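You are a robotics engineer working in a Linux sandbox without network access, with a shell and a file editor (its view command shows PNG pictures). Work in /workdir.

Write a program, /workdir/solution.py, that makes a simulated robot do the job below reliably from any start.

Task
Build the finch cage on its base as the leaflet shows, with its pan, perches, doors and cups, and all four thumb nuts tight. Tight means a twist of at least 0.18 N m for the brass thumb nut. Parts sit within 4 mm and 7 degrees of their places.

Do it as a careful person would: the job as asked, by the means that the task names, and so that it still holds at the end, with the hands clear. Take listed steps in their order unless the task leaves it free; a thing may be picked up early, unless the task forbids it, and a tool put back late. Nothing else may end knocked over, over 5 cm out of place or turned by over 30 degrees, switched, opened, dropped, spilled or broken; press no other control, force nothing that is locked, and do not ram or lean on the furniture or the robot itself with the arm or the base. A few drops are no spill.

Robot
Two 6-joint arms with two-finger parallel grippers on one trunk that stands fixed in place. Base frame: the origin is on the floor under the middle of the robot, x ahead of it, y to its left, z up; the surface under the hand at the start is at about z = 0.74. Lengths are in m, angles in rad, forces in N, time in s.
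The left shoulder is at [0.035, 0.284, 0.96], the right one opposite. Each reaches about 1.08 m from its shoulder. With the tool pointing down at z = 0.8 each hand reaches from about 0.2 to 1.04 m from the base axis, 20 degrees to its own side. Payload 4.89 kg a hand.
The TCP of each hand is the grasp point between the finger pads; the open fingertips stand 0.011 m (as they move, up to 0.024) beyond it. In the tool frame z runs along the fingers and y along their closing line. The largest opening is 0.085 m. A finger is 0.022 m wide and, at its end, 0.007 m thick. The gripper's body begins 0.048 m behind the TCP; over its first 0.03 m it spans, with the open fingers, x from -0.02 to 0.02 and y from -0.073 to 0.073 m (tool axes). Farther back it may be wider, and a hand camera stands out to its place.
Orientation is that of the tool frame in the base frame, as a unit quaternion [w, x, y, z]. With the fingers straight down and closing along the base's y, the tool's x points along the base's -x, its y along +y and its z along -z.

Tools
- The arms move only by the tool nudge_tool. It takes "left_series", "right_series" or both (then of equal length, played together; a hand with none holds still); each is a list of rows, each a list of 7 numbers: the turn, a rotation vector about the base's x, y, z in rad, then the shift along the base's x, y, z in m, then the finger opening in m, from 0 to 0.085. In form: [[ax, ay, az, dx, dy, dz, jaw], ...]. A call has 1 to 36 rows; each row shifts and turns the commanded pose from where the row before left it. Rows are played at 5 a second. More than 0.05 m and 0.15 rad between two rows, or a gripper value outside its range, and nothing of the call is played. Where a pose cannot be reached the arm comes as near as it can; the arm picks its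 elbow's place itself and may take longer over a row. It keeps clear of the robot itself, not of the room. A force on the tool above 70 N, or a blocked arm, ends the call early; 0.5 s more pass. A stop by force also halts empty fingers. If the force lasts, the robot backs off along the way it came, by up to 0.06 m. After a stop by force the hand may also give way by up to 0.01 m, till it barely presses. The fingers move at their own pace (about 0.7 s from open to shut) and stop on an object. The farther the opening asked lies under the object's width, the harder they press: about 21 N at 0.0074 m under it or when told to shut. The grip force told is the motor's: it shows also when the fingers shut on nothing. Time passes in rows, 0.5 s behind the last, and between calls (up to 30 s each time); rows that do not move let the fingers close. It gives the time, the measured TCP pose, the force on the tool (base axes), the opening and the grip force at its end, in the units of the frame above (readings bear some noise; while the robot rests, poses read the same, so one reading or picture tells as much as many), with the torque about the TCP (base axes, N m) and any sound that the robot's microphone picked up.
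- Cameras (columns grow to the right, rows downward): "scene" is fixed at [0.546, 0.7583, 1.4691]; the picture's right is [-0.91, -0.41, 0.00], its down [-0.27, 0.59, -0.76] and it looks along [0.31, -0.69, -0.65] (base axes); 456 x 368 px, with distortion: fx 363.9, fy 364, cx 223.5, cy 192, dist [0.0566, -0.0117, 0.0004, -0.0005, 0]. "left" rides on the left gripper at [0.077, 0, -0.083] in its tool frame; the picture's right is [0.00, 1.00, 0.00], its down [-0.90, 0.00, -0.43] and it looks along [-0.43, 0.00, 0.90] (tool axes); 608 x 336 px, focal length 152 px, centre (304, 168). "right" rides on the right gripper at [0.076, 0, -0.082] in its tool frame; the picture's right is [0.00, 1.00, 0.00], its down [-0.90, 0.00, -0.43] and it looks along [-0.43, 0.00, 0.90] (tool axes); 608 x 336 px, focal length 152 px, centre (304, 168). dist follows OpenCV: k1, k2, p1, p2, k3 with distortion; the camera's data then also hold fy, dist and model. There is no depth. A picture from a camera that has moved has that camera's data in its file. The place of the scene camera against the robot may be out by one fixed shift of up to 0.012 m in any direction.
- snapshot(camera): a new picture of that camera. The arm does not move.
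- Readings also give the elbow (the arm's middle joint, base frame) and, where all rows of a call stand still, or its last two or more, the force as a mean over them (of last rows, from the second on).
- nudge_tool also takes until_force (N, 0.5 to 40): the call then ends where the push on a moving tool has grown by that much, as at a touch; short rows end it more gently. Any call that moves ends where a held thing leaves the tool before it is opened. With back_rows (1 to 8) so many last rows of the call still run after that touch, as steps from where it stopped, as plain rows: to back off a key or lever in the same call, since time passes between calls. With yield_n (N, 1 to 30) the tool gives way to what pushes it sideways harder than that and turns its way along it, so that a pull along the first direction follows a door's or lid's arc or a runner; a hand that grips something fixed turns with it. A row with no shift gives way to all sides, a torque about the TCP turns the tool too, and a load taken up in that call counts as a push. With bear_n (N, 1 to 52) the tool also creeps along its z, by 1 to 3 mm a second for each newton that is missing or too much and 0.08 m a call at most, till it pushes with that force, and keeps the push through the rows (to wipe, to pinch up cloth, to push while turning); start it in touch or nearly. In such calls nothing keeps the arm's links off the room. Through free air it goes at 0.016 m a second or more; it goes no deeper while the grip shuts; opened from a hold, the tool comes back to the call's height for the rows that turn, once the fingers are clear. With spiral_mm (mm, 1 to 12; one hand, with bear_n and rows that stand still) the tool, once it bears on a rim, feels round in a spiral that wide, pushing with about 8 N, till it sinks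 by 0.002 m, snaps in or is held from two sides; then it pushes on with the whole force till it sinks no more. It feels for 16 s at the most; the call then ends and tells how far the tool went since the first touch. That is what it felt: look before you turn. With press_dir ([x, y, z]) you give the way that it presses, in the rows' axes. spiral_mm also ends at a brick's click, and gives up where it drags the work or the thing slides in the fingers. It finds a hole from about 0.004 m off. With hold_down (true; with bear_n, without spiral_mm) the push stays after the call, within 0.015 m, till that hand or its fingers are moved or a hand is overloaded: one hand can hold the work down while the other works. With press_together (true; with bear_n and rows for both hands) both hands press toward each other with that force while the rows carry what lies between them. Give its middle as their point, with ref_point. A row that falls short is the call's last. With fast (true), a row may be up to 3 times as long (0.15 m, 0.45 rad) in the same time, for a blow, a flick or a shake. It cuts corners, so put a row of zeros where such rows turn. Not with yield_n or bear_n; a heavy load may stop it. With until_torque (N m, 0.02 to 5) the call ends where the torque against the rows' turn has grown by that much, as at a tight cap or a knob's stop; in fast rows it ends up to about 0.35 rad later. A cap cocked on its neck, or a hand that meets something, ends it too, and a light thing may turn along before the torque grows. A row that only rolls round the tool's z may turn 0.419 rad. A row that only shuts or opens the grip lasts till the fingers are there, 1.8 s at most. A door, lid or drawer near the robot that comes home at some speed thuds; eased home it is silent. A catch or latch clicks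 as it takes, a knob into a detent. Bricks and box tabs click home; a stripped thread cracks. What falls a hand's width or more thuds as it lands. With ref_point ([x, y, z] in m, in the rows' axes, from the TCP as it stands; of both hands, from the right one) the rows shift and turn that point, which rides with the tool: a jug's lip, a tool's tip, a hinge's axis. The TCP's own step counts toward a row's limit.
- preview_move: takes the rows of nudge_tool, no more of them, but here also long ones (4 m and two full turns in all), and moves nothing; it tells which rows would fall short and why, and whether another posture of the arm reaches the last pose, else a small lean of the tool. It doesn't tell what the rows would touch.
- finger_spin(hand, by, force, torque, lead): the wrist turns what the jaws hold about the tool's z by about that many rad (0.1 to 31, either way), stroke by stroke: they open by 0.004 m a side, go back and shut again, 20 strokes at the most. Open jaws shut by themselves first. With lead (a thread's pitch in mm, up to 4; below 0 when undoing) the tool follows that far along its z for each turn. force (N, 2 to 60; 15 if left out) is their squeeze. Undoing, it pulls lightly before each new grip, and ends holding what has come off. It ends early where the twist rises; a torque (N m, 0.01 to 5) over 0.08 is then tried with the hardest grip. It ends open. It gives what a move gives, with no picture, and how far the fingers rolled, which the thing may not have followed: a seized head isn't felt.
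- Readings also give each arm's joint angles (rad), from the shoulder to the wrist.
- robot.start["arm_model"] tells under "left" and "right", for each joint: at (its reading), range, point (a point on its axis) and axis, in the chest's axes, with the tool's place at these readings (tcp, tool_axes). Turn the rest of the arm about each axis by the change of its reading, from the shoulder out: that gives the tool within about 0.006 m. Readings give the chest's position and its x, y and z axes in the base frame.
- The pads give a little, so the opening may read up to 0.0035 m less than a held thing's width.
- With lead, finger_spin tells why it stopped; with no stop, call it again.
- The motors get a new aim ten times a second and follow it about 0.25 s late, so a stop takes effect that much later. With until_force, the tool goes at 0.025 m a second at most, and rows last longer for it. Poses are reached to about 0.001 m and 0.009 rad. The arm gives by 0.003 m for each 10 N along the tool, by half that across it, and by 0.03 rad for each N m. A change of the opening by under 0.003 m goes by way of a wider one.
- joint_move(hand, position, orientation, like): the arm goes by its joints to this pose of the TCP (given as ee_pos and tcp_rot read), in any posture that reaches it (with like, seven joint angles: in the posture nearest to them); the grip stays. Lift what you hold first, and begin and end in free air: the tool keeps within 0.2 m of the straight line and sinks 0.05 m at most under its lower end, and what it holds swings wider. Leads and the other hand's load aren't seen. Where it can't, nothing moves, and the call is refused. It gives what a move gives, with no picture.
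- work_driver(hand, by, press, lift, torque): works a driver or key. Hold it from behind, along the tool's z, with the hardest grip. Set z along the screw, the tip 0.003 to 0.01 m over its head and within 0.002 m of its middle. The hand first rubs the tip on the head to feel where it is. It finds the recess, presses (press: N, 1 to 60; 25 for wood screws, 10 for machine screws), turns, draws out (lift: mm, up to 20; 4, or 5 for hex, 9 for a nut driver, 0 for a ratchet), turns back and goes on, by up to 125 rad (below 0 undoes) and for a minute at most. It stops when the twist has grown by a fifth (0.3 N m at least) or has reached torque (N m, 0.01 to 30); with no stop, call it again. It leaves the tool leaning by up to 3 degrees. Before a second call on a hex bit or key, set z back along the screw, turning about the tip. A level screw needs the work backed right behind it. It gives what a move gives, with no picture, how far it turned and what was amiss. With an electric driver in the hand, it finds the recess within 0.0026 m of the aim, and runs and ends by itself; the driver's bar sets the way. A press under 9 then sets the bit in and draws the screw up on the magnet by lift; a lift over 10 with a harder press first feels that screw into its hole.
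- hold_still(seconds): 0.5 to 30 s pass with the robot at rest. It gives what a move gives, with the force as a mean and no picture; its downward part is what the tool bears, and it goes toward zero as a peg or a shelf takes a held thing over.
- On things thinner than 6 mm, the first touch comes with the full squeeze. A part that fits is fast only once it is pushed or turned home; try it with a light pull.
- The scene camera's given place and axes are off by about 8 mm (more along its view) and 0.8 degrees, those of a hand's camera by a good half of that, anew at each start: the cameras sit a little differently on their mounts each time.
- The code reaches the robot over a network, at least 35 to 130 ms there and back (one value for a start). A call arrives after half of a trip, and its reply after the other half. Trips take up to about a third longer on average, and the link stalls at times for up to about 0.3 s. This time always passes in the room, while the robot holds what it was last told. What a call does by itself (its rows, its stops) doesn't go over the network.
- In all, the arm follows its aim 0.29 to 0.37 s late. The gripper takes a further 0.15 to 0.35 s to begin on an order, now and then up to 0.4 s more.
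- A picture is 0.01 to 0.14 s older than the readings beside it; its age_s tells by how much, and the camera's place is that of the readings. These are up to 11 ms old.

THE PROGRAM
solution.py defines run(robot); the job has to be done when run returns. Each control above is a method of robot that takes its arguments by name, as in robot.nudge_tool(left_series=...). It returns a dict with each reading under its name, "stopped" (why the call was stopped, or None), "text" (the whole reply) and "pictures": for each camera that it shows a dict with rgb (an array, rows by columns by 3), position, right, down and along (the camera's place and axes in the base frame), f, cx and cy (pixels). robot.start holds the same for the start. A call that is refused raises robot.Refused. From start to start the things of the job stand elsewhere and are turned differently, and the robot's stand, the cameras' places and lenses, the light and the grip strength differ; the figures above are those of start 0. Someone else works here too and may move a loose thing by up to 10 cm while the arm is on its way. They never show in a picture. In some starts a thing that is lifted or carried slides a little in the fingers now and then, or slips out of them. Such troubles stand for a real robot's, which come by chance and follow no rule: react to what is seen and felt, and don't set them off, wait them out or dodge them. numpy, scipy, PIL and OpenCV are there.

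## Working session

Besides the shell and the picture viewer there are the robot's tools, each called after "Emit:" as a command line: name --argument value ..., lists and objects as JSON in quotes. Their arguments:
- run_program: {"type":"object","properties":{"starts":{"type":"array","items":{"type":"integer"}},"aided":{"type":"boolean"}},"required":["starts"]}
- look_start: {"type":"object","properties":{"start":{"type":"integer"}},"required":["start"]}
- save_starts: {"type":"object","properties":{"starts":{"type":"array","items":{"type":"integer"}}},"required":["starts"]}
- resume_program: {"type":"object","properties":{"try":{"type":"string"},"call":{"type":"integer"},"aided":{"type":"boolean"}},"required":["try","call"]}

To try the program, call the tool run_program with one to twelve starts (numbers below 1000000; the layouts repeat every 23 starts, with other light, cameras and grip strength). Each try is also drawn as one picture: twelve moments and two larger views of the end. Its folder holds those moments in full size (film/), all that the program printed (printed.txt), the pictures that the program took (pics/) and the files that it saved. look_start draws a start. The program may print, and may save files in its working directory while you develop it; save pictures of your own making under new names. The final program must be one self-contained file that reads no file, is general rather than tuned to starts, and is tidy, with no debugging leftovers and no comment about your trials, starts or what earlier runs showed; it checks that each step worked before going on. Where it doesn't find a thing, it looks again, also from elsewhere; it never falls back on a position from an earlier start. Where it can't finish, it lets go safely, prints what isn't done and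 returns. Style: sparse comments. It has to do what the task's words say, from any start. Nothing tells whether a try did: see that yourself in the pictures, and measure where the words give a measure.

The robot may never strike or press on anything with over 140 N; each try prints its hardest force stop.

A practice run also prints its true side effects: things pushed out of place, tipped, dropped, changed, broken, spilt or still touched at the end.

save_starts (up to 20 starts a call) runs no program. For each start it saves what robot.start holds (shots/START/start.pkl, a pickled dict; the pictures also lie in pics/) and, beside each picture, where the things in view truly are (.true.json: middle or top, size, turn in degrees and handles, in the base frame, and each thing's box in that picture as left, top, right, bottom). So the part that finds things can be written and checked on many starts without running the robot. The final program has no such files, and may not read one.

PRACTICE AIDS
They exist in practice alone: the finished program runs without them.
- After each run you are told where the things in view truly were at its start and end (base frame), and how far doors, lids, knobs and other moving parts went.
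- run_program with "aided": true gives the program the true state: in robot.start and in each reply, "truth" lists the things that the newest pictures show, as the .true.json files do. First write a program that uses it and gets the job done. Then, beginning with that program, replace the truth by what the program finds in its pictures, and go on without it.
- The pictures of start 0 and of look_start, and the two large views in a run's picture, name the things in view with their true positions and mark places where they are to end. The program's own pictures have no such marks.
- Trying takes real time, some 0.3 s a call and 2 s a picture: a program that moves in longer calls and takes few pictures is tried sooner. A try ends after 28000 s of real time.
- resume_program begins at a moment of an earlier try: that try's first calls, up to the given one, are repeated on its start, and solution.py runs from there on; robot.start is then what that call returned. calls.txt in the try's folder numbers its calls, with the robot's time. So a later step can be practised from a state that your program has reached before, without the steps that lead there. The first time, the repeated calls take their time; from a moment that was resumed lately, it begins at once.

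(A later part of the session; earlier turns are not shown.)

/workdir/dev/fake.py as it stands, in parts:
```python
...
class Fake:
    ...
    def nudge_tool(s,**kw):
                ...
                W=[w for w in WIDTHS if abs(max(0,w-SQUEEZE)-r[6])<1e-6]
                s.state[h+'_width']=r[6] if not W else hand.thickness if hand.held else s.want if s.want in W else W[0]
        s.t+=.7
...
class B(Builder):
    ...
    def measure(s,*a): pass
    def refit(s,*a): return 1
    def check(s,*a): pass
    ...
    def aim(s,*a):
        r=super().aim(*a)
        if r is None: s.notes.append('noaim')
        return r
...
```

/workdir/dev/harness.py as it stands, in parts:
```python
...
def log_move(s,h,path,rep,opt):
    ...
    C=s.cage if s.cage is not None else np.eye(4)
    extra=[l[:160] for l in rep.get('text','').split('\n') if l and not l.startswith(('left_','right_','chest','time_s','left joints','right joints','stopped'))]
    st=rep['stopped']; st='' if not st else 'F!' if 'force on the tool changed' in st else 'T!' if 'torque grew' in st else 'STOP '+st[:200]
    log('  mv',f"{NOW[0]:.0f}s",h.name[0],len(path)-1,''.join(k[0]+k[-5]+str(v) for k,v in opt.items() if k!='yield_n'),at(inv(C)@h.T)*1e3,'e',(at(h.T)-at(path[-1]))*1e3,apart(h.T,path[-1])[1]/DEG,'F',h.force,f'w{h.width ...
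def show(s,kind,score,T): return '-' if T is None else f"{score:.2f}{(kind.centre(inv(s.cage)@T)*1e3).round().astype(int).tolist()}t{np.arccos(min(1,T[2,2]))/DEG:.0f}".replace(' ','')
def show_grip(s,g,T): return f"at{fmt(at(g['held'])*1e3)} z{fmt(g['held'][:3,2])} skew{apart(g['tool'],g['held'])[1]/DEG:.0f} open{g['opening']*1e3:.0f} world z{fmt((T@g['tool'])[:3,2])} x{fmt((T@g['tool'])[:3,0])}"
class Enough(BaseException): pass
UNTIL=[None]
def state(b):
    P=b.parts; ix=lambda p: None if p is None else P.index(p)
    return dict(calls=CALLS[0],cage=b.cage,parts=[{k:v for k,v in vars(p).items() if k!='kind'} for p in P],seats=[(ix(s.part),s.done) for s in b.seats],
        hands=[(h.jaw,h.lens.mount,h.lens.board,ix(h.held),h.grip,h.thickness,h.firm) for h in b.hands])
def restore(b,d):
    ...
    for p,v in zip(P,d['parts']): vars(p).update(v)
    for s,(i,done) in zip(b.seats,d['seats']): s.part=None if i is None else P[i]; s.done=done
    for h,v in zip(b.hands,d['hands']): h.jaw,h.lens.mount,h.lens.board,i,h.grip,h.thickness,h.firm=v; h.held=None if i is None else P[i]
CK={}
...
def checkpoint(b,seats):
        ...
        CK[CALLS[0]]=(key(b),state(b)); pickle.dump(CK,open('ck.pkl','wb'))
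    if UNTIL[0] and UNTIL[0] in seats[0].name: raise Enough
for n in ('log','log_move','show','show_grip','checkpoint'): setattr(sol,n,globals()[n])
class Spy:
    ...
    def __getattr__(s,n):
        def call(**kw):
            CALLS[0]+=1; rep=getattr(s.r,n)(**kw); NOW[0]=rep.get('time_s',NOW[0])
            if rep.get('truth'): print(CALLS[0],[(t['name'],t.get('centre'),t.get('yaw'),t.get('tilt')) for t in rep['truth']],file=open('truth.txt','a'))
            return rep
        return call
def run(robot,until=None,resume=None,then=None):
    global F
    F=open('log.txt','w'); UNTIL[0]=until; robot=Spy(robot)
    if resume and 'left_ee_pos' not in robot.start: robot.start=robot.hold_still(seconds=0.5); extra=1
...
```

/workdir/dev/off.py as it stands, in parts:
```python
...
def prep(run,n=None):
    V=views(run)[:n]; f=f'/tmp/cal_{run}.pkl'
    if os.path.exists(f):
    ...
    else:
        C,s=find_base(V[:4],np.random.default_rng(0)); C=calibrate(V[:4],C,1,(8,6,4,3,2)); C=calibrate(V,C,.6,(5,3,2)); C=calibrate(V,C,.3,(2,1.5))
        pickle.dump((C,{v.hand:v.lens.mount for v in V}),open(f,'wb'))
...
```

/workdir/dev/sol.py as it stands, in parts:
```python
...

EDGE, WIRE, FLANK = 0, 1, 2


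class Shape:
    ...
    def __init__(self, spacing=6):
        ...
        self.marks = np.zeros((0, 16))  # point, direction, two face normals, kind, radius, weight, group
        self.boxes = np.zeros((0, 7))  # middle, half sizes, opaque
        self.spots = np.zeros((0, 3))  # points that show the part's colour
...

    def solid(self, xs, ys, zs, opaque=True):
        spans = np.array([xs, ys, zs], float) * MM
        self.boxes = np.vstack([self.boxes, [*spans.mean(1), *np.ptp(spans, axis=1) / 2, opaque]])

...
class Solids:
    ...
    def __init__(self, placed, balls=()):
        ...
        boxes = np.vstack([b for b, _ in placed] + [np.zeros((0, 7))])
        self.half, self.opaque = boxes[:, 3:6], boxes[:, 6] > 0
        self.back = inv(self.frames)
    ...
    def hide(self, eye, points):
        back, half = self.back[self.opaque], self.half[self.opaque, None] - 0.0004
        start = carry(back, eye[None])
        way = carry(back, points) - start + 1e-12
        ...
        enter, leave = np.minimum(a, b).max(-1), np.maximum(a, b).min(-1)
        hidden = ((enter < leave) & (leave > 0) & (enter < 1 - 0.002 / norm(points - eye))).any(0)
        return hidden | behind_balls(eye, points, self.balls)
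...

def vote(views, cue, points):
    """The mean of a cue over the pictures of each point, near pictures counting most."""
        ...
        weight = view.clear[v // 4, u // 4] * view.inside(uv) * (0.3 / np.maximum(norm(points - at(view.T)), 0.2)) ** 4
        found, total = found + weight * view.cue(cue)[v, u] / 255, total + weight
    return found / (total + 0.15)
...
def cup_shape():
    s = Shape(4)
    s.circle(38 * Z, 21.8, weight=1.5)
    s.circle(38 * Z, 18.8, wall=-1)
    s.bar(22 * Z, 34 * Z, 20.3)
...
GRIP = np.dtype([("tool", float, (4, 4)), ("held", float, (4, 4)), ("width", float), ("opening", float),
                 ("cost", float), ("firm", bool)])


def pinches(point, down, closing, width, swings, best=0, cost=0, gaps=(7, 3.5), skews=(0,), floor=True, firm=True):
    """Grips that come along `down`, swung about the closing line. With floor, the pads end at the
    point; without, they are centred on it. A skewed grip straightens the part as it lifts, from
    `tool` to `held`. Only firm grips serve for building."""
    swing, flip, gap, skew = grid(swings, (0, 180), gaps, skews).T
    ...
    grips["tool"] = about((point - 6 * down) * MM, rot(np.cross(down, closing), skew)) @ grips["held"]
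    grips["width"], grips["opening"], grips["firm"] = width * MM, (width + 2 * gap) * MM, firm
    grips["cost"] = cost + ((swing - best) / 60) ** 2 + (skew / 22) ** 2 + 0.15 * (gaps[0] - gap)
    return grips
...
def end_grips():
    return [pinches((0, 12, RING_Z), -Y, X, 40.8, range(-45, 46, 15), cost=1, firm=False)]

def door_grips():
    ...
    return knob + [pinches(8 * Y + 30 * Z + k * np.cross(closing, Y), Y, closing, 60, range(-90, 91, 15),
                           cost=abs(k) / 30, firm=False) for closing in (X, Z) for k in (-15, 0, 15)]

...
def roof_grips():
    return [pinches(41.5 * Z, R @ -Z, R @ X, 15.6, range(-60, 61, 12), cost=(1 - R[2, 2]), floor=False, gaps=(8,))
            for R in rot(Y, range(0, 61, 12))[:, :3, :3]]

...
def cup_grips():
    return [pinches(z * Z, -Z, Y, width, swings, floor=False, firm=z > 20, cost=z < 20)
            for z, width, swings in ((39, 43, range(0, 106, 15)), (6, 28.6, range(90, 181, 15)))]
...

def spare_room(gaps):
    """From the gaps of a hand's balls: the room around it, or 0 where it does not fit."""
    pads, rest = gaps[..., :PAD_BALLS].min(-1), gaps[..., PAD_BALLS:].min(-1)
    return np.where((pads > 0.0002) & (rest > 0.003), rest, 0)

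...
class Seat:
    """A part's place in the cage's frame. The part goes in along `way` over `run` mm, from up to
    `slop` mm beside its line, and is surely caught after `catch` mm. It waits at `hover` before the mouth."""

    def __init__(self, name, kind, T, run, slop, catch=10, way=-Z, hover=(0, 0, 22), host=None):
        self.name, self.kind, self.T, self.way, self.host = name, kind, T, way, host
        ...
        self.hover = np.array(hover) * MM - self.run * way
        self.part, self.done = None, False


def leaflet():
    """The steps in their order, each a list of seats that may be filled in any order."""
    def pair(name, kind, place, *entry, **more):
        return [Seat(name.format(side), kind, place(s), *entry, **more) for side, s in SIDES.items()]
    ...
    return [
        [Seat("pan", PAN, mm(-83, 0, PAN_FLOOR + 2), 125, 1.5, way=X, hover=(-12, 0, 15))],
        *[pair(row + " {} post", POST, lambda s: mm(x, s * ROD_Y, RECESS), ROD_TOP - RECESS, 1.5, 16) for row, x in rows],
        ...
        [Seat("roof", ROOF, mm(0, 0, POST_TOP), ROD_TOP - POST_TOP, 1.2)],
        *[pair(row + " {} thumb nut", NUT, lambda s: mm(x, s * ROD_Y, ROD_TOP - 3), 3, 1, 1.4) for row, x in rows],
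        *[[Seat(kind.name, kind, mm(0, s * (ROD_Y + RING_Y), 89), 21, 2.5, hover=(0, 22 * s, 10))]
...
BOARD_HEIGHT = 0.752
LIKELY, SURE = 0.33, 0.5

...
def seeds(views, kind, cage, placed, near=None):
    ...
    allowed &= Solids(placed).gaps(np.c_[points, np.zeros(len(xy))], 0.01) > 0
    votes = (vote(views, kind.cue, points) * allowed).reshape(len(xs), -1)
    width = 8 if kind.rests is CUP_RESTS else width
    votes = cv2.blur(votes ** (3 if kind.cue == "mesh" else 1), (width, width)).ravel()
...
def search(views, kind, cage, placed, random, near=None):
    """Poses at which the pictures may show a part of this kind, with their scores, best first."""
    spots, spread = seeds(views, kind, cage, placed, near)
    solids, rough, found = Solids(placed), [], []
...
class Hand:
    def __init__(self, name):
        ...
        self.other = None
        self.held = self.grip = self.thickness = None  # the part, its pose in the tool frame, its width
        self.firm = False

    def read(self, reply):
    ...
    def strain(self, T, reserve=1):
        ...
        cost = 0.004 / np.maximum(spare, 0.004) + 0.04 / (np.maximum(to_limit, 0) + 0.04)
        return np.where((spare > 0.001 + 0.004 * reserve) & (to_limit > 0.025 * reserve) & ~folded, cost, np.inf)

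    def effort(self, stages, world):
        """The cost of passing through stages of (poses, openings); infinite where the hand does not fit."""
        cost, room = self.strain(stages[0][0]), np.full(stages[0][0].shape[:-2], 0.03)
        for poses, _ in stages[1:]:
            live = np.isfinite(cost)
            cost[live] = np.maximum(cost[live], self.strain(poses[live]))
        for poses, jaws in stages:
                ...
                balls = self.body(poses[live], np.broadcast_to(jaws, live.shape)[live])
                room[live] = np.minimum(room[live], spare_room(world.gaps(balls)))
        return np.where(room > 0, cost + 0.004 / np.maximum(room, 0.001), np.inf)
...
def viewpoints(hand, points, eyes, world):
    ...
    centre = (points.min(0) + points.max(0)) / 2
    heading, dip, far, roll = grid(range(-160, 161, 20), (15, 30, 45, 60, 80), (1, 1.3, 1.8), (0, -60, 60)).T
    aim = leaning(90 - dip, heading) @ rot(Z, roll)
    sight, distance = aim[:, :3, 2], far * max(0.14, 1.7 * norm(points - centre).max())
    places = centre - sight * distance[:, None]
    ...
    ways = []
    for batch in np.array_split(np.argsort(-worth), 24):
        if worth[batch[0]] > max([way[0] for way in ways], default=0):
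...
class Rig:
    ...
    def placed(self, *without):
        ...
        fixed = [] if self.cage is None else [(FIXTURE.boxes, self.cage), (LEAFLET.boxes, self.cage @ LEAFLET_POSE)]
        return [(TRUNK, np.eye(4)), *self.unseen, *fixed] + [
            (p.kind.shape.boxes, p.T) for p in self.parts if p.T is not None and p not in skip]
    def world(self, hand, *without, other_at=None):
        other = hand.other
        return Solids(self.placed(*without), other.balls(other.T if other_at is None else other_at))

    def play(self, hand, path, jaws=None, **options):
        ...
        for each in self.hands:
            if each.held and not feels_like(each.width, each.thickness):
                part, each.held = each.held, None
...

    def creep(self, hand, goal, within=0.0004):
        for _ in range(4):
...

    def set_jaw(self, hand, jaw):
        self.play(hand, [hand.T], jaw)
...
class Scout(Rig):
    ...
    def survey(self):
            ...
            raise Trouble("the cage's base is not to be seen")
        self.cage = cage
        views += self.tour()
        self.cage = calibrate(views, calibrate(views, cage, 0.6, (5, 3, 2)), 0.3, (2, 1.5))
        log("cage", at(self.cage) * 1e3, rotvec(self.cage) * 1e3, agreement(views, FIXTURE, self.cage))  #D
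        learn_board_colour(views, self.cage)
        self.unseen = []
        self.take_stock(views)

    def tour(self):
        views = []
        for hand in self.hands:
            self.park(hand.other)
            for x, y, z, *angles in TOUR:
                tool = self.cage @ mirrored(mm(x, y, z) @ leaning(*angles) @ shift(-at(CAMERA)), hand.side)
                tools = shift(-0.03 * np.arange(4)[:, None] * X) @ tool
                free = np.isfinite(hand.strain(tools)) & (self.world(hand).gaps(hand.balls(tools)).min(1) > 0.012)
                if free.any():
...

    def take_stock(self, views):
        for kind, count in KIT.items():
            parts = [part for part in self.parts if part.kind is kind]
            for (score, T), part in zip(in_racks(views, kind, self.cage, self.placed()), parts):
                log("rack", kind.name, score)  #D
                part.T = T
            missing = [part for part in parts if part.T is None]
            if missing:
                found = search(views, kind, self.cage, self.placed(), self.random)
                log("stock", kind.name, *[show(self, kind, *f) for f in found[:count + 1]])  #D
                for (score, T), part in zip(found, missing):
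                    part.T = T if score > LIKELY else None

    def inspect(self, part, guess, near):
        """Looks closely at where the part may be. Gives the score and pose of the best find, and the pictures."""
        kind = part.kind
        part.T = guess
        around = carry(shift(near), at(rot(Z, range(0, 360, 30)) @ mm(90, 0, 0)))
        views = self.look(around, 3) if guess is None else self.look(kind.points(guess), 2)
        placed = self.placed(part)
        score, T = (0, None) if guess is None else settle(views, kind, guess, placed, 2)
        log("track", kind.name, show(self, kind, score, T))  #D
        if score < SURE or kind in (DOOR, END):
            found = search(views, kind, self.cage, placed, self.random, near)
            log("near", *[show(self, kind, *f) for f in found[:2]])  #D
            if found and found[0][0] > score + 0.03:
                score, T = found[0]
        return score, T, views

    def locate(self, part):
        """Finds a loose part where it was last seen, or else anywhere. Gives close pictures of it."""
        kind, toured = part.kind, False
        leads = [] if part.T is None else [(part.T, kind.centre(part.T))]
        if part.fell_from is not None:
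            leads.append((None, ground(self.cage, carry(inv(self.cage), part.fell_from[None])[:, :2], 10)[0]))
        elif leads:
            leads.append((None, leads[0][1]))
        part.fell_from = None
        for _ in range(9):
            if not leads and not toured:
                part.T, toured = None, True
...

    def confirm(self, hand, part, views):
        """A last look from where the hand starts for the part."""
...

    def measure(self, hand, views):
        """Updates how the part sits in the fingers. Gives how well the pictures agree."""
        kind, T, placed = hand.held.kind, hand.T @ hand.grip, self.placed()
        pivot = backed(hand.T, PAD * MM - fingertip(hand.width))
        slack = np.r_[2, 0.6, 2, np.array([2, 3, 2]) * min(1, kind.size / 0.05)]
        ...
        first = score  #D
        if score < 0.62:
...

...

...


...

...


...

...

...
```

```bash
cd /workdir/dev && python3 - <<'E'
from ed import ed
s=open('off.py').read()
s=s.replace("C,s=find_base(V[:4],np.random.default_rng(0)); C=calibrate(V[:4],C,1,(8,6,4,3,2));","C,s=find_base(V[2:6] if int(run[:3])>=15 else V[:4],np.random.default_rng(0));").replace("V=views(run)[:n]; f=","V=views(run,ids=range(66 if int(run[:3])>=15 else 999))[:n+2*(int(run[:3])>=15)]; f=")
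open('off.py','w').write(s)
E
rm /tmp/cal_01*; cat > /tmp/t5.py <<'E'
from off import *
G=dict(ro=21.8,zt=38,ri=18.8,ru=20.3,rl=14.3,rb=13.7,zs=20.3)
def cup(g):
    ro,zt,ri,ru,rl,rb,zs=g; s=Shape(4)
    s.circle(zt*Z,ro,weight=1.5); s.circle(zt*Z,ri,wall=-1); s.bar(22*Z,34*Z,ru); s.bar(Z,17*Z,rl); s.circle(.3*Z,rb,-Z,count=16); s.circle(zs*Z,ru-.3,-Z,count=16)
    s.boxes=WATER_CUP.shape.boxes; return s
g0=np.array(list(G.values()))
for run in RUNS:
    n=int(run.split('start')[1])%23
    V,C=prep(run,26); pl=[(FIXTURE.boxes,C),(LEAFLET.boxes,C@LEAFLET_POSE)]
    for nm in ('blue','yellow'):
        x=[x for x in truth(n) if nm in x['name']][0]
        if x['tilt']: continue
        T=C@shift(x['centre']-trueC(n))@mm(0,0,-19); B=best_views(V,np.array(x['centre']),.03,Solids(pl),6)
        s0=cup(g0); s0.marks[:,15]=np.arange(len(s0.marks)); S=[]
        for v in B:
            idx=shown(v,s0,T,pl)[:,15].astype(int)
            if len(idx): S.append((v,lambda x,v=v,idx=idx:(cup(g0+x[2:]).marks[idx],inv(v.T)@T@mm(x[0],x[1],0))))
        x=align(S,np.r_[.4,.4,[.5]*7],(2,1.5,1.5)); print(run,nm,x[:2],g0+x[2:])
E
(cat /tmp/A /tmp/t5.py | python3 - & cat /tmp/B /tmp/t5.py | python3 -; wait) | sort -k2,2 -s
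```

```text
007_start7 blue [-0.4  -0.31] [22.27 37.32 18.53 20.37 14.41 13.65 20.25]
007_start13 blue [-0.57 -0.2 ] [19.06 37.39 18.71 20.23 14.43 13.74 20.16]
007_start14 blue [-0.54 -0.35] [22.36 37.61 18.75 20.4  14.43 13.75 20.29]
007_start17 blue [-0.3  -0.41] [22.67 37.49 18.45 20.56 14.23 13.49 20.11]
007_start18 blue [-0.09  0.1 ] [23.03 37.77 17.96 20.13 14.44 13.05 20.53]
007_start21 blue [-0.36 -0.08] [18.97 36.82 18.62 20.44 14.47 13.63 20.66]
007_start22 blue [0.12 0.09] [23.2  37.78 17.71 20.14 14.48 13.41 20.56]
016_start0 blue [-1.1   0.65] [20.61 35.42 20.13 20.17 13.92 13.21 20.26]
016_start2 blue [-0.23 -0.03] [22.51 37.91 18.32 20.56 14.73 13.3  19.91]
016_start6 blue [-0.01 -0.09] [22.43 37.9  18.97 20.84 14.75 13.82 20.14]
016_start8 blue [-1.05  0.56] [20.74 36.59 20.29 20.52 14.38 13.41 20.36]
015_start23 blue [-0.09  0.38] [19.08 37.48 18.86 20.29 14.29 13.68 20.53]
007_start3 blue [-0.81  0.25] [20.56 36.78 19.3  20.31 14.58 13.78 20.31]
007_start4 blue [-0.31 -0.33] [22.07 37.67 19.28 20.63 14.55 13.65 19.99]
007_start5 blue [-0.24 -0.16] [22.36 37.99 19.05 20.86 15.   13.81 20.12]
007_start9 yellow [ 0.07 -0.15] [22.18 37.76 19.04 20.69 14.47 13.74 20.47]
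007_start13 yellow [-0.13  0.05] [22.23 38.01 19.09 19.3  14.39 14.01 20.36]
007_start14 yellow [-0.37  0.57] [21.3  36.4  19.33 20.1  14.6  13.58 20.37]
007_start17 yellow [-0.22  0.06] [21.18 37.49 18.77 20.75 14.68 13.9  20.2 ]
007_start18 yellow [0.08 0.71] [22.17 38.37 19.12 19.95 14.58 13.88 20.34]
007_start21 yellow [-0.21  0.15] [22.04 38.05 19.24 19.47 14.58 13.8  20.26]
007_start22 yellow [-0.09  0.37] [22.56 38.36 18.88 19.65 14.4  13.4  20.41]
016_start0 yellow [-0.28 -0.23] [22.9  38.44 18.09 22.05 14.28 13.55 20.26]
016_start2 yellow [ 0.15 -0.18] [22.54 37.92 18.71 21.   14.31 13.77 20.14]
016_start6 yellow [-0.03  0.13] [21.91 37.85 19.31 19.78 14.43 13.89 20.31]
016_start8 yellow [ 0.04 -0.37] [22.89 37.96 18.08 20.21 14.68 13.4  20.08]
015_start23 yellow [-0.5  -0.16] [22.6  38.17 18.5  21.9  14.66 14.1  20.47]
007_start1 yellow [ 0.01 -0.48] [21.25 37.52 18.64 20.54 13.95 13.55 20.45]
007_start3 yellow [0.1  0.01] [22.12 38.02 19.14 21.58 14.24 13.56 20.43]
007_start4 yellow [0.09 0.05] [22.52 38.39 18.78 20.01 14.84 13.42 20.23]
007_start5 yellow [-0.25  0.05] [22.14 38.43 19.2  21.55 14.41 13.76 20.48]
```

```bash
cd /workdir/dev && python3 - <<'E'
from ed import ed
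ed(40,("38 * Z, 21.8,","38 * Z, 22.3,"),("38 * Z, 18.8,","38 * Z, 18.5,"))
ed(41,('("cost", float), ("firm", bool)])','("cost", float), ("firm", bool), ("flat", bool)])'),
("skews=(0,), floor=True, firm=True):","skews=(0,), floor=True, firm=True,\n            flat=True):"),
("Only firm grips serve for building.","Only firm grips serve for building; in flat ones the part cannot rock."),
("""grips["width"], grips["opening"], grips["firm"] = width * MM, (width + 2 * gap) * MM, firm
""","""grips["width"], grips["opening"], grips["firm"], grips["flat"] = width * MM, (width + 2 * gap) * MM, firm, flat
"""),
("cost=1, firm=False)]","cost=1, firm=False, flat=False)]"),
("cost=abs(k) / 30, firm=False)","cost=abs(k) / 30, firm=False, flat=False)"),
("""floor=False, gaps=(8,))
            for R""","""floor=False, gaps=(8,),
                    flat=False) for R"""),
("firm=z > 20, cost=z < 20)","firm=z > 20, cost=z < 20, flat=False)"))
ed(42,("def spare_room(gaps):","def spare_room(gaps, reserve=1):"),
("(pads > 0.0002) & (rest > 0.003)","(pads > 0.002 * (reserve - 0.9)) & (rest > 0.0005 + 0.0025 * reserve)"),
("It waits at `hover` before the mouth.\"\"\"","It waits at `hover` before the mouth.\n    A nut then still stands proud by its `thread`.\"\"\""),
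("hover=(0, 0, 22), host=None):","hover=(0, 0, 22), host=None, thread=0):"),
("        self.part, self.done = None, False\n","        self.thread = self.proud = thread * MM\n        self.part, self.done = None, False\n"),
("PAN_FLOOR + 2), 125, 1.5, way=X,","PAN_FLOOR + 1.3), 125, 1.5, 14, way=unit(X - 0.022 * Z),"),
("""ROD_TOP - 3), 3, 1, 1.4) for row, x in rows],""","""ROOF_TOP), 3, 1, 1.4, thread=6)
          for row, x in rows],"""))
ed(45,("LIKELY, SURE = 0.33, 0.5","LIKELY, SURE = 0.36, 0.5"))
ed(50,("""        self.held = self.grip = self.thickness = None  # the part, its pose in the tool frame, its width
        self.firm = False
""","""        self.held = self.hold = None  # the part and the grip with which it was taken
        self.grip = self.anchor = None  # its pose in the tool frame: as last seen, and as taken or since it last slid
"""),
("spare > 0.001 + 0.004 * reserve","spare > 0.001 + 0.006 * reserve"),
("def effort(self, stages, world):","def effort(self, stages, world, reserve=1):"),
("self.strain(stages[0][0]), np.full","self.strain(stages[0][0], reserve), np.full"),
("self.strain(poses[live]))","self.strain(poses[live], reserve))"),
("spare_room(world.gaps(balls)))","spare_room(world.gaps(balls), reserve))"),
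("(15, 30, 45, 60, 80), (1, 1.3, 1.8), (0, -60, 60)).T","(15, 30, 45, 60, 80), (1, 1.25, 1.55, 2), (0, -60, 60)).T"),
("max(0.14, 1.7 * norm","max(0.125, 1.6 * norm"),
("np.argsort(-worth), 24)","np.argsort(-worth), 32)"),
("each.thickness)","each.hold[\"width\"])"))
ed(60,("""        self.cage = cage
        views += self.tour()
""","    def tour(self):","""        self.cage = cage
        views += self.tour()
        if agreement(views, FIXTURE, calibrate(views, cage, 0.6, (5, 3, 2))) < SURE:
            cage, _ = find_base(views, self.random)
        self.cage = calibrate(views, calibrate(views, cage, 0.6, (3, 2)), 0.3, (2, 1.5))
        log("cage", at(self.cage) * 1e3, rotvec(self.cage) * 1e3, agreement(views, FIXTURE, self.cage))  #D
        learn_board_colour(views, self.cage)
        if self.take_stock(views) < SURE:
            self.take_stock(views + self.tour(0.03))
        self.unseen = []

"""),
("    def tour(self):","    def tour(self, scatter=0):"),
("                tools = shift(-0.03 * np.arange(4)[:, None] * X) @ tool\n",
 "                tools = shift(self.random.normal(0, scatter, 3) * (1, 1, 0) - np.outer(range(4), 0.03 * X)) @ tool\n"),
("    def take_stock(self, views):","    def confirm(self",'''    def take_stock(self, views):
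        """Finds all the parts in these pictures. Gives the score of the most doubtful one."""
        scores = dict.fromkeys(self.parts, 0)
        for part in self.parts:
            part.T = None
        for kind in KIT:
            for find in (in_racks, functools.partial(search, random=self.random)):
                missing = [part for part in self.parts if part.kind is kind and part.T is None]
                found = find(views, kind, self.cage, self.placed()) if missing else []
                found and log("stock", kind.name, *[show(self, kind, *f) for f in found[:KIT[kind] + 1]])  #D
                for (score, T), part in zip(found, missing):
                    scores[part], part.T = score, T if score > LIKELY else None
        return min(scores.values())

    def leads(self, part):
        """Yields poses (or None) and points at which to look for a loose part, likeliest first."""
        kind, last, fell_from = part.kind, part.T, part.fell_from
        part.fell_from = None
        if last is not None:
            yield last, kind.centre(last)
            yield None, kind.centre(last)
        elif fell_from is not None:
            yield None, ground(self.cage, carry(inv(self.cage), fell_from[None])[:, :2], 10)[0]
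        part.T = None
        found = search(self.tour(0.02), kind, self.cage, self.placed(), self.random)
        log("tour", *[show(self, kind, *f) for f in found[:4]])  #D
        for _, T in found[:3]:
            yield T, kind.centre(T)

    def locate(self, part):
        """Finds a loose part, and finds it again there in fresh pictures, which it gives."""
        kind, placed = part.kind, self.placed(part)
        for guess, near in self.leads(part):
            for least in (LIKELY, SURE, SURE):
                part.T = guess
                around = carry(shift(near), at(rot(Z, range(0, 360, 30)) @ mm(90, 0, 0)))
                views = self.look(around, 3) if guess is None else self.look(kind.points(guess), 2)
                score, T = (0, None) if guess is None else settle(views, kind, guess, placed, 2)
                log("track", kind.name, show(self, kind, score, T))  #D
                doubtful = score < SURE + 0.1 or kind in (DOOR, END)
                found = search(views, kind, self.cage, placed, self.random, near) if doubtful else []
                found and log("near", *[show(self, kind, *f) for f in found[:2]])  #D
                if found and found[0][0] > score + 0.03:
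                    score, T = found[0]
                if guess is not None and score > SURE - 0.06 and norm(kind.centre(T) - near) < 0.008:
                    part.T = T
                    return views
                if score < least:
                    break
                guess, near = T, kind.centre(T)
        part.T = None
        raise Trouble(f"the {kind.name} is not to be found")

'''),
("    def measure(self, hand, views):","    def snap_both",'''    def measure(self, hand, views):
        """Updates how the part sits in the fingers. That it has slid is believed only on good evidence."""
        log_measure(self, hand, views)  #D
        kind, T, placed = hand.held.kind, hand.T @ hand.anchor, self.placed()
        pivot = backed(hand.T, PAD * MM - fingertip(hand.width))
        rock = 0.1 if hand.hold["flat"] else 2
        snug, loose = np.array([0.3, 0.1, 0.3, rock, 0.2 + rock, rock]), np.array([2, 0.02, 2, rock, 3, rock])
        score, best = fit(views, kind, T, placed, snug, pivot, 3)
        first = score  #D
        poses = pivot @ twist(self.random.normal(size=(2000, 6)) * 3 * loose * MM_DEG) @ inv(pivot) @ T
        starts = [hand.T @ hand.grip, *poses[np.argsort(-likeness(views, kind.outline, poses, 4))[:4]]]
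        rival, U = max((fit(views, kind, U, placed, loose, pivot, 5) for U in starts), key=lambda f: f[0])
        if rival > max(score + 0.06, SURE - 0.06):
            best, hand.anchor = U, inv(hand.T) @ U
        log("inhand", len(views), first, show_slip(pivot, T, best), "SLID" if best is U else "", rival, show_slip(pivot, T, U), show(self, kind, 0, best)[4:])  #D
        hand.grip = inv(hand.T) @ best

    def follow_base(self, views):
        """Notices if the work board has been shifted."""
        placed = [(p.kind.shape.boxes, p.T) for p in self.parts if p.built]
        fits = [refine(views, FIXTURE, self.cage, (2, 2, 0.02, 0.01, 0.01, 0.3), reaches, placed, self.cage)
                for reaches in ((2, 1.5), (12, 8, 5, 3, 2, 1.5))]
        before, *scores = (agreement(views, FIXTURE, T, placed) for T in (self.cage, *fits))
        log("base", before, max(scores), (at(fits[np.argmax(scores)]) - at(self.cage)) * 1e3)  #D
        if max(scores) > max(before + 0.1, SURE):
            change = fits[np.argmax(scores)] @ inv(self.cage)
            self.cage = change @ self.cage
            for part in self.parts:
                part.T = None if part.T is None else change @ part.T

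    def watch(self, hand, poses):
        """Sends the other hand to look at the held part along the closing line, out of the way of these poses."""
        points = hand.held.kind.points(hand.T @ hand.grip)
        self.aim(hand.other, points, points.mean(0) + hand.T[:3, [0, 2]].T, np.array([hand.T, *poses]))

'''))
ed(50,("return [(TRUNK, np.eye(4)), *self.unseen, *fixed] + [","return fixed + ["),
("""        return Solids(self.placed(*without), other""","""        placed = [(TRUNK, np.eye(4)), *self.unseen, *self.placed(*without)]
        return Solids(placed, other"""),
("""return fixed + [
            (p.kind""","""return fixed + [(p.kind"""))
ed(70,("""        return (seat.host.part.T @ inv(seat.host.T) if seat.host else self.cage) @ seat.T
""","""        return (seat.host.part.T @ inv(seat.host.T) if seat.host else self.cage) @ seat.T @ shift(seat.proud * Z)
"""),
("def berths(self, hand, part, seat, tools, widths):","def berths(self, hand, part, seat, tools, widths, reserve=1):"),
("return hand.effort(stages, self.world(hand, part, other_at=hand.other.rest))","return hand.effort(stages, self.world(hand, part, other_at=hand.other.rest), reserve)"),
("""                hand.held, hand.grip = part, inv(hand.T) @ tool @ inv(grip["held"])
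                hand.thickness, hand.firm = grip["width"], grip["firm"]
""","""                off = inv(hand.T) @ tool
                hand.held, hand.hold = part, grip
                hand.grip = hand.anchor = twist(np.r_[at(off) * (1, 0, 1), rotvec(off) * Y]) @ inv(grip["held"])
"""),
("np.arange(0.04, 0.15, 0.02)","np.arange(0.04, 0.19, 0.02)"))
ed(80,("np.array([hand.width]))[0]\n","np.array([hand.width]), 0.3)[0]\n"),("hand.firm and","hand.hold[\"firm\"] and"),
("""            self.measure(hand, views)
            if seat.host:""","""            self.measure(hand, views)
            self.follow_base(views)
            if seat.host:"""),
("np.array([hand.width]))[0, 0]","np.array([hand.width]), 0)[0, 0]"),
("        for k, probe in enumerate(PROBES):","        else:\n            self.slide(hand, hover",'''        for k, probe in enumerate(PROBES):
            aside = seat.slop * probe @ across
            mouth = shift(aside - (seat.run + 0.004) * way) @ home()
            self.feel(hand, mouth, 3, 0.005)
            if norm(across @ (at(hand.T) - at(mouth))) > 0.4 * seat.slop:
                self.slide(hand, mouth, yield_n=30)
            self.feel(hand, shift((seat.catch + 0.007) * way) @ mouth, 2.5, 0.0013)
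            log("probe", k, (seat.run - to_go()) * 1e3, show(self, part.kind, 0, hand.T @ hand.grip)[4:])  #D
            if to_go() < seat.run - seat.catch:
                for force in (4, 8):
                    if to_go() > 0.0015:
                        self.feel(hand, shift(aside * (1 if seat.thread else 0.5) + 0.002 * way) @ home(), force, 0.005)
                log("left", to_go() * 1e3)  #D
                if to_go() > 0.003:
                    take_measure()
                if to_go() < 0.004:
                    break
            self.slide(hand, shift(min(to_go() - seat.run - 0.005, -0.003) * way) @ hand.T, 0.01, yield_n=30)
            if k % 3 == 0 or part.kind.size > 0.03:
                take_measure()
'''),
("    def tighten(self, seat):","    def twist_tight",'''    def tighten(self, seat):
        """Runs the nut down its stud stroke by stroke, then twists it tight."""
        width = NUT.grips["width"][0]
        tools = shift((0.0012 - seat.proud) * Z) @ NUT.grips["tool"][::2]
        sweep, hand = max(((self.sweep(h, seat, tools), h) for h in self.hands), key=lambda s: len(s[0]))
        log("sweep", hand.name, len(sweep), sweep[0, :3, 2])  #D
        self.park(hand.other)
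        self.go(hand, shift((max(seat.proud, 0) + 0.022) * Z) @ sweep[0], width + RELEASE)
        self.feel(hand, shift(max(seat.proud, 0) * Z) @ sweep[0], 4, 0.005)
        sink = np.arange(len(sweep)) * SWEEP_STEP / 360 * PITCH
        try:
            while seat.proud > -4 * PITCH:
                stroke = shift(np.maximum(seat.proud - sink, 0)[:, None] * Z) @ sweep
                self.set_jaw(hand, width - SQUEEZE)
                if not feels_like(hand.width, width):
                    break
                snug = self.play(hand, stroke[:0:-3][::-1], fast=True, until_torque=SNUG)
                reached = apart(stroke, hand.T)[1].argmin()
                seat.proud -= max(sink[reached], 0.1 * PITCH)
                back = shift(max(seat.proud, 0) * Z) @ sweep[:reached + 1:3][::-1]
                self.play(hand, [hand.T, *back], width + RELEASE, fast=True)
                if snug and self.twist_tight(hand, back[-1], at(seat.part.T), width):
                    log("tight at", seat.proud * 1e3)  #D
                    seat.proud = 0
                    seat.part.T = self.target(seat)
                    return
            seat.vacate()
            raise Trouble(f"the {seat.name} does not get tight")
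        finally:
            self.set_jaw(hand, width + RELEASE)
            self.slide(hand, shift(0.025 * Z) @ hand.T, 0.012)

'''),
("        self.creep(hand, start)\n","        self.slide(hand, start, yield_n=30)\n"),
("rotvec(part.T @ inv(target)) / DEG)  #D","rotvec(part.T @ inv(target)) / DEG, show(self, part.kind, 0, target)[4:])  #D"))
ed(50,("    def creep(self","    def set_jaw",""))
ed(42,("""        self.part, self.done = None, False
""","""        self.part, self.done = None, False

    def vacate(self):
        part, self.part, self.proud = self.part, None, self.thread
        part.built, part.fell_from = False, part.kind.centre(part.T)
"""))
s=open('harness.py').read()
s=s.replace("h.grip,h.thickness,h.firm)","h.grip,h.hold,h.anchor)").replace("h.grip,h.thickness,h.firm=v","h.grip,h.hold,h.anchor=v")
s=s.replace("seats=[(ix(s.part),s.done) for","seats=[(ix(s.part),s.done,s.proud) for").replace("for s,(i,done) in zip","for s,(i,done,proud) in zip").replace("s.done=done","s.done=done; s.proud=proud")
s=s.replace("if l and not l.startswith(('left_',","if l and not l.startswith(('hardest','left_',")
s=s.replace("def show(s,kind,score,T): return '-' if T is None else f\"","""TRUTH=[]
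def boxmid(kind,T):
    B=kind.shape.boxes; return carry(T,((B[:,:3]-B[:,3:6]).min(0)+(B[:,:3]+B[:,3:6]).max(0))[None]/2)[0]
def err(kind,T):
    D=[boxmid(kind,T)-t['centre'] for t in TRUTH if kind.name.split()[0] in t['name'].split() and t.get('centre')]
    return 'E'+str((min(D,key=norm)*1e3).round().astype(int).tolist()) if D else ''
def show_slip(pivot,T,U):
    D=inv(pivot)@U@inv(T)@pivot; return fmt(np.r_[at(D)*1e3,rotvec(D)/DEG])
def log_measure(s,h,views):
    if not QUIET: pickle.dump(dict(call=CALLS[0],hand=h.name,T=h.T,width=h.width,views=[(v.call,v.balls) for v in views],state=state(s),truth=list(TRUTH)),open('meas.pkl','ab'))
_snap=Rig.snap
def snap(s,h):
    v=_snap(s,h); v.call=CALLS[0]; return v
Rig.snap=snap
def show(s,kind,score,T): return '-' if T is None else f\"""").replace("/DEG:.0f}\".replace(' ','')","/DEG:.0f}{err(kind,T)}\".replace(' ','')")
s=s.replace("            if rep.get('truth'): print","            if CALLS[0]>LIMIT[0]: log('GUARD'); raise Enough\n            if rep.get('truth'): TRUTH[:]=rep['truth']; print")
s=s.replace("UNTIL=[None]","UNTIL=[None]; LIMIT=[1e9]; DONE=[-1]; GUARD=[130]")
s=s.replace("    if UNTIL[0] and","    if sum(s.done for s in b.seats)>DONE[0] and not QUIET: DONE[0]=sum(s.done for s in b.seats); LIMIT[0]=CALLS[0]+GUARD[0]+90*(seats[0].kind is NUT)\n    if UNTIL[0] and")
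s=s.replace("then=None):","then=None,guard=130):").replace("UNTIL[0]=until;","UNTIL[0]=until; GUARD[0]=guard;")
open('harness.py','w').write(s)
s=open('fake.py').read()
s=s.replace("hand.thickness","hand.hold['width']").replace("    def refit(s,*a)","    def follow_base(s,*a): pass\n    def refit(s,*a)")
s=s.replace("if r is None: s.notes.append('noaim')","if not r: s.notes.append('noaim')\n        elif a[0].other.held: log('watch',norm(at(a[0].T@CAMERA)-a[1].mean(0)),unit(at(a[0].T@CAMERA)-a[1].mean(0))@a[0].other.T[:3,1])")
open('fake.py','w').write(s)
E
(python3 stock.py 016_start0 016_start2 016_start6 016_start8 007_start1 007_start3 007_start4 007_start5 & python3 stock.py 007_start7 007_start9 007_start13 007_start14 007_start17 007_start18 007_start21 007_start22; wait) 2>&1 | cut -c1-250
(python3 fake.py 0 1 2 3 4 5 6 7 & python3 fake.py 8 9 13 14 17 18 21 22; wait) 2>&1 | cut -c1-400; grep -E "put|watch" /tmp/fake6.log | cut -c1-90 | paste - - | head -30
```

```text
007_start7 32s [ 0.36  0.31 -0.5 ] [ 0.28 -0.31  0.59] []
016_start0 36s [-0.24  0.   -0.77] [-0.04 -0.28  1.32] ['end off 457 t53/50', 'end off 444 t52/50']
007_start9 31s [ 0.15 -0.24 -0.08] [ 0.13 -0.32  0.81] ['door off 2 t68/60', 'end off 391 t87/90']
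016_start2 35s [-0.43  0.27 -0.87] [ 0.15 -0.2   1.19] []
007_start13 30s [ 0.02 -0.97 -0.04] [ 0.04 -0.27  1.57] ['end off 276 t3/58']
016_start6 28s [ 0.48 -0.06 -0.26] [ 0.1  -0.35  0.8 ] []
007_start14 24s [ 0.18 -0.57 -0.5 ] [-0.04 -0.17  1.09] ['post off 3 t0/0']
016_start8 25s [-0.33  0.26 -0.98] [-0.14 -0.28  1.12] ['yellow cup off 6 t1/0']
007_start17 27s [ 0.88 -0.8  -0.14] [-0.02 -0.22  0.77] []
007_start1 33s [ 0.71  0.27 -0.77] [ 0.22 -0.26  0.42] ['perch off 4 t0/90']
007_start18 37s [-0.55 -0.29 -0.88] [ 0.01 -0.13  2.08] []
007_start3 38s [ 0.11  0.08 -0.93] [ 0.21 -0.28  1.49] []
007_start21 37s [ 0.21 -0.39 -0.28] [ 0.18 -0.17  0.43] []
007_start4 35s [ 0.7   0.06 -0.5 ] [ 0.19 -0.32  0.35] []
007_start22 33s [-0.25  0.45 -1.12] [ 0.13 -0.15  1.74] ['pan off 4 t1/0', 'post off 4 t0/0', 'door off 365 t12/60']
007_start5 31s [ 0.95 -1.07 -0.61] [ 0.07 -0.37  0.29] []
8 cpu14 sim1122 HO:doorx2
0 cpu17 sim1127 HO:endx2 HO:door [front right thumb nut: no hand can get at the thumb nut]x8 FAILED thumb nut
9 cpu16 sim1185 [right end: no hand can get at the end]x8 FAILED end HO:doorx2
1 cpu17 sim1200 HO:end HO:doorx2
13 cpu12 sim1174 HO:doorx2
2 cpu13 sim1147 HO:doorx2
14 cpu13 sim1165 HO:doorx2
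3 cpu13 sim1169 HO:doorx2
17 cpu14 sim1129 HO:doorx2
4 cpu16 sim1154 HO:doorx2
18 cpu13 sim1165 HO:doorx2
5 cpu13 sim1129 HO:doorx2
21 cpu13 sim1163 HO:doorx2
6 cpu11 sim1157 HO:doorx2
22 cpu16 sim1111 HO:door
7 cpu14 sim1153 HO:doorx2
2874 put pan right tool z [0.3 0.0 -1.0] x [-1.0 -0.0 -0.3]	2876 watch 0.24 0.86
2888 put rear left post left tool z [0.7 0.0 -0.7] x [0.7 0.0 0.7]	2891 watch 0.25 0.74
2903 put rear right post right tool z [0.5 0.0 -0.9] x [-0.9 -0.0 -0.5]	2905 watch 0.25 0.94
2917 put front left post left tool z [0.8 0.0 -0.6] x [-0.6 -0.0 -0.8]	2919 watch 0.16 -0.83
2931 put front right post right tool z [0.8 0.0 -0.6] x [-0.6 -0.0 -0.8]	2933 watch 0.16 0.94
2945 put back left tool z [0.5 0.0 -0.8] x [-0.8 -0.0 -0.5]	2947 watch 0.22 -0.54
2959 put front left tool z [0.5 0.0 -0.9] x [-0.9 -0.0 -0.5]	2961 watch 0.27 -0.77
2973 put left end left tool z [0.4 0.0 -0.9] x [-0.9 -0.0 -0.4]	2975 watch 0.27 -0.84
2988 put right end right tool z [0.4 0.0 -0.9] x [-0.9 -0.0 -0.4]	2990 watch 0.27 0.84
3002 put right perch right tool z [0.3 -0.2 -0.9] x [-0.9 -0.1 -0.3]	3004 watch 0.25 0.74
3016 put left perch right tool z [0.2 0.5 -0.9] x [-1.0 0.1 -0.2]	3018 watch 0.12 0.91
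3032 watch 0.13 -0.12	3038 put left door right tool z [0.7 0.0 -0.7] x [-0.7 -0.0 -0.7]
3040 watch 0.19 -0.31	3054 watch 0.16 0.16
3060 put right door right tool z [0.7 0.0 -0.7] x [-0.7 -0.0 -0.7]	3062 watch 0.19 0.44
3074 put roof right tool z [0.6 0.0 -0.8] x [0.0 -1.0 -0.0]	3076 watch 0.27 -0.35
3088 put rear right thumb nut right tool z [0.4 0.4 -0.9] x [-0.6 -0.6 -0.5]	3090 watch 0.25 0.71
3164 put rear left thumb nut right tool z [0.4 0.7 -0.6] x [0.3 0.6 0.8]	3166 watch 0.25 -0.62
3256 put front right thumb nut right tool z [0.2 0.2 -1.0] x [-0.7 -0.7 -0.3]	3258 watch 0.16 0.71
3300 put front left thumb nut left tool z [0.3 0.0 -1.0] x [-1.0 -0.0 -0.3]	3302 watch 0.25 -0.29
3343 put yellow cup left tool z [0.0 -0.5 -0.9] x [-0.0 0.9 -0.5]	3345 watch 0.25 -0.74
3357 put blue cup right tool z [-0.0 0.5 -0.9] x [0.0 -0.9 -0.5]	3359 watch 0.25 0.55
```

```bash
cd /workdir/dev && grep "stock end" ../runs/016_start0/log.txt ../runs/015_start23/log.txt; cat > /tmp/t6.py <<'E'
from off import *
import stock,harness,sol
for run in RUNS:
    n=int(run.split('start')[1])%23; V,C=prep(run,26); harness.TRUTH[:]=truth(n)
    b=Builder(stock.R0); b.cage,Ts=pickle.load(open(f'layouts/{n}.pkl','rb')); b.cage=C
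    for p,T in zip(b.parts,Ts): p.T=T if list(KIT).index(p.kind)<list(KIT).index(END) else None
    print(run,(np.array(seeds(V,END,C,b.placed())[0])*1e3).round().astype(int).tolist())
    for k in range(2):
        t=time.time(); f=search(V,END,C,b.placed(),np.random.default_rng(k)); print('  ',int(time.time()-t),*[harness.show(b,END,*x) for x in f[:6]],flush=True)
E
(echo "RUNS=('016_start0',)" | cat - /tmp/t6.py | python3 - & echo "RUNS=('007_start9','007_start13')" | cat - /tmp/t6.py | python3 - > /tmp/o2; wait; cat /tmp/o2)
```

```text
../runs/016_start0/log.txt:52 stock end 0.66[-192,-367,42]t68 0.50[268,370,34]t64 0.48[240,374,54]t107
../runs/015_start23/log.txt:52 stock end 0.73[-192,-367,42]t68 0.70[-193,429,35]t50 0.51[167,301,69]t2
016_start0 [[-188, -368], [152, 320], [156, 364], [116, 292], [116, 352], [164, 280], [220, 344], [112, -344], [196, 308], [196, 380], [128, -408], [116, 396], [240, 304], [156, 408]]
   3 0.64[-192,-367,41]t68E[0,0,0] 0.50[244,361,51]t106E[423,-51,15] 0.48[270,338,53]t53E[445,-74,19] 0.46[245,326,76]t117E[421,-85,41]
   3 0.66[-192,-367,41]t68E[0,0,0] 0.50[278,332,47]t52E[453,-81,12] 0.46[250,333,67]t117E[425,-80,33] 0.45[239,399,54]t67E[418,-13,17]
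007_start9 [[-172, 340], [220, 344], [152, 364], [220, 300], [212, -348], [156, 320], [192, 376], [196, -388], [168, 280], [116, 388], [64, 420], [116, 340], [260, 316], [124, 292]]
   3 0.77[-169,339,38]t58E[0,-1,1] 0.51[92,368,69]t177E[296,32,52] 0.49[167,368,69]t177E[324,32,50] 0.48[231,-369,3]t86E[365,121,-31] 0.47[167,301,68]t3E[325,-35,49] 0.40[297,334,45]t63E[465,0,8]
   3 0.77[-170,339,38]t58E[0,-1,1] 0.51[92,368,69]t177E[296,32,52] 0.49[166,368,69]t177E[370,32,52] 0.49[230,-368,3]t87E[365,121,-31] 0.46[167,301,68]t177E[325,-35,49] 0.45[238,318,60]t133E[403,-18,26]
007_start13 [[-148, 356], [156, 360], [144, 320], [168, -380], [196, 348], [116, 372], [200, -352], [156, 280], [184, 392], [220, 312], [236, 360], [-136, 396], [144, 404], [112, 292]]
   3 0.67[-144,358,38]t58E[0,-1,0] 0.48[93,368,69]t3E[271,13,52] 0.44[167,367,69]t177E[345,11,52] 0.43[242,343,38]t64E[385,-14,1] 0.41[166,301,68]t2E[299,-55,49]
   3 0.67[-144,358,38]t58E[0,-1,0] 0.46[93,369,68]t3E[271,13,51] 0.44[166,368,69]t177E[345,11,52] 0.43[268,360,31]t61E[407,5,-3] 0.37[203,-383,32]t57E[388,63,-7]
```

```bash
cd /workdir/dev && python3 - <<'E'
from ed import ed
import re
ed(20,("EDGE, WIRE, FLANK = 0, 1, 2\n","EDGE, WIRE, FLANK = 0, 1, 2\nMESH, CLEAR, OPAQUE, BLANKING = -1, 0, 1, 99  # a box hides points up to this share of the way to them\n"),
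("# middle, half sizes, opaque","# middle, half sizes, what it hides"),
("def solid(self, xs, ys, zs, opaque=True):","def solid(self, xs, ys, zs, hides=OPAQUE):"),("/ 2, opaque]])","/ 2, hides]])"),
("self.half, self.opaque = boxes[:, 3:6], boxes[:, 6] > 0","self.half, self.hides = boxes[:, 3:6], boxes[:, 6]"),
("""        back, half = self.back[self.opaque], self.half[self.opaque, None] - 0.0004
""","""        opaque = self.hides > CLEAR
        back, half, share = self.back[opaque], self.half[opaque, None] - 0.0004, self.hides[opaque, None]
"""),("(enter < 1 - 0.002","(enter < share - 0.002"))
f='/workdir/src/40_parts.py'; s=open(f).read().replace(", False)",", CLEAR)")
for a in ("(0, 138), CLEAR)","(0, 60), CLEAR)","both(89), (0, 5), CLEAR)"): assert a in s; s=s.replace(a,a.replace('CLEAR','MESH'))
open(f,'w').write(s)
ed(30,("def vote(views, cue, points):","def vote(views, cue, points, solids=None):"),
("""        found, total = found + weight * view.cue""","""        if solids:
            weight[weight > 0] *= ~solids.hide(at(view.T), points[weight > 0])
        found, total = found + weight * view.cue"""))
ed(45,("    votes = (vote(views, kind.cue, points) * allowed).reshape(len(xs), -1)\n",
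"""    votes = np.zeros((len(xs), len(ys)))
    votes.flat[allowed] = vote(views, kind.cue, points[allowed], Solids([(b[b[:, 6] == BLANKING], T) for b, T in placed]))
"""),
("""    spots, spread = seeds(""","""    if kind.cue == "mesh":
        placed = [(np.c_[b[:, :6], np.where(b[:, 6] == MESH, BLANKING, b[:, 6])], T) for b, T in placed]
    spots, spread = seeds("""))
E
(echo "RUNS=('016_start0',)" | cat - /tmp/t6.py | python3 -; echo "RUNS=('007_start22',)" | cat - /tmp/t6.py | sed s/END/DOOR/g | python3 - )& echo "RUNS=('007_start9','007_start13')" | cat - /tmp/t6.py | python3 - > /tmp/o2; wait; cat /tmp/o2
```

```text
016_start0 [[-188, -368], [152, 320], [156, 364], [116, 292], [116, 352], [164, 280], [220, 344], [112, -344], [196, 308], [196, 380], [128, -408], [116, 396], [240, 304], [156, 408]]
   4 0.66[-193,428,34]t50E[-1,0,0] 0.66[-192,-367,41]t68E[0,0,0] 0.38[-257,-343,66]t9E[-48,32,48]
   3 0.66[-193,428,34]t50E[-1,0,0] 0.66[-192,-367,41]t68E[0,0,0] 0.35[-255,-331,63]t173E[-46,45,45]
007_start22 [[-64, 244], [-216, 164], [-188, 616], [-184, 588], [-4, 616], [8, 568], [32, -76], [-80, 612], [56, 572], [36, -44], [-124, 616], [16, 596], [48, 600], [-212, 600]]
   3 0.61[-228,157,21]t91E[-1,0,-1] 0.45[-167,584,14]t87E[-137,345,6] 0.43[-38,241,19]t56E[-1,5,2] 0.22[-20,607,11]t85E[11,370,0]
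   3 0.61[-228,157,21]t91E[-1,0,-1] 0.45[-37,236,16]t58E[0,0,-2] 0.41[-165,600,15]t92E[-134,362,7] 0.38[-170,576,23]t18E[-139,337,14] 0.32[-22,598,11]t10E[28,356,4]
007_start9 [[-172, 340], [220, 344], [152, 364], [220, 300], [212, -348], [156, 320], [192, 376], [196, -388], [168, 280], [116, 388], [64, 420], [116, 340], [260, 316], [124, 292]]
   4 0.77[-169,339,38]t58E[0,-1,1] 0.60[-132,-502,29]t90E[1,-1,0] 0.47[220,-351,4]t91E[357,137,16] 0.40[-186,375,10]t101E[-7,34,-30] 0.31[230,-379,32]t103E[380,102,39]
   3 0.77[-170,339,38]t58E[0,-1,1] 0.63[-132,-502,29]t90E[1,-1,0] 0.38[-187,374,2]t86E[-5,36,-39] 0.30[202,-366,14]t80E[342,116,25]
007_start13 [[-148, 356], [156, 360], [144, 320], [168, -380], [196, 348], [116, 372], [200, -352], [156, 280], [184, 392], [220, 312], [236, 360], [-136, 396], [144, 404], [112, 292]]
   3 0.67[-144,358,38]t58E[0,-1,0] 0.62[-215,-450,35]t90E[0,-1,-1] 0.40[208,-382,38]t45E[394,68,0] 0.39[-179,384,1]t89E[-24,28,-40]
   3 0.67[-144,358,38]t58E[0,-1,0] 0.41[-222,-447,29]t145E[-6,3,-6] 0.40[-189,374,3]t88E[-33,17,-38] 0.30[199,-372,41]t93E[387,76,1]
```

```bash
cd /workdir/dev && python3 - <<'E'
from ed import ed
ed(45,("np.arange(-0.66, 0.62, 0.004)","np.arange(-0.66, 0.572, 0.004)"))
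E
cd .. && python3 dev/build.py dev "guard=130"
```

```text
(no output)
```

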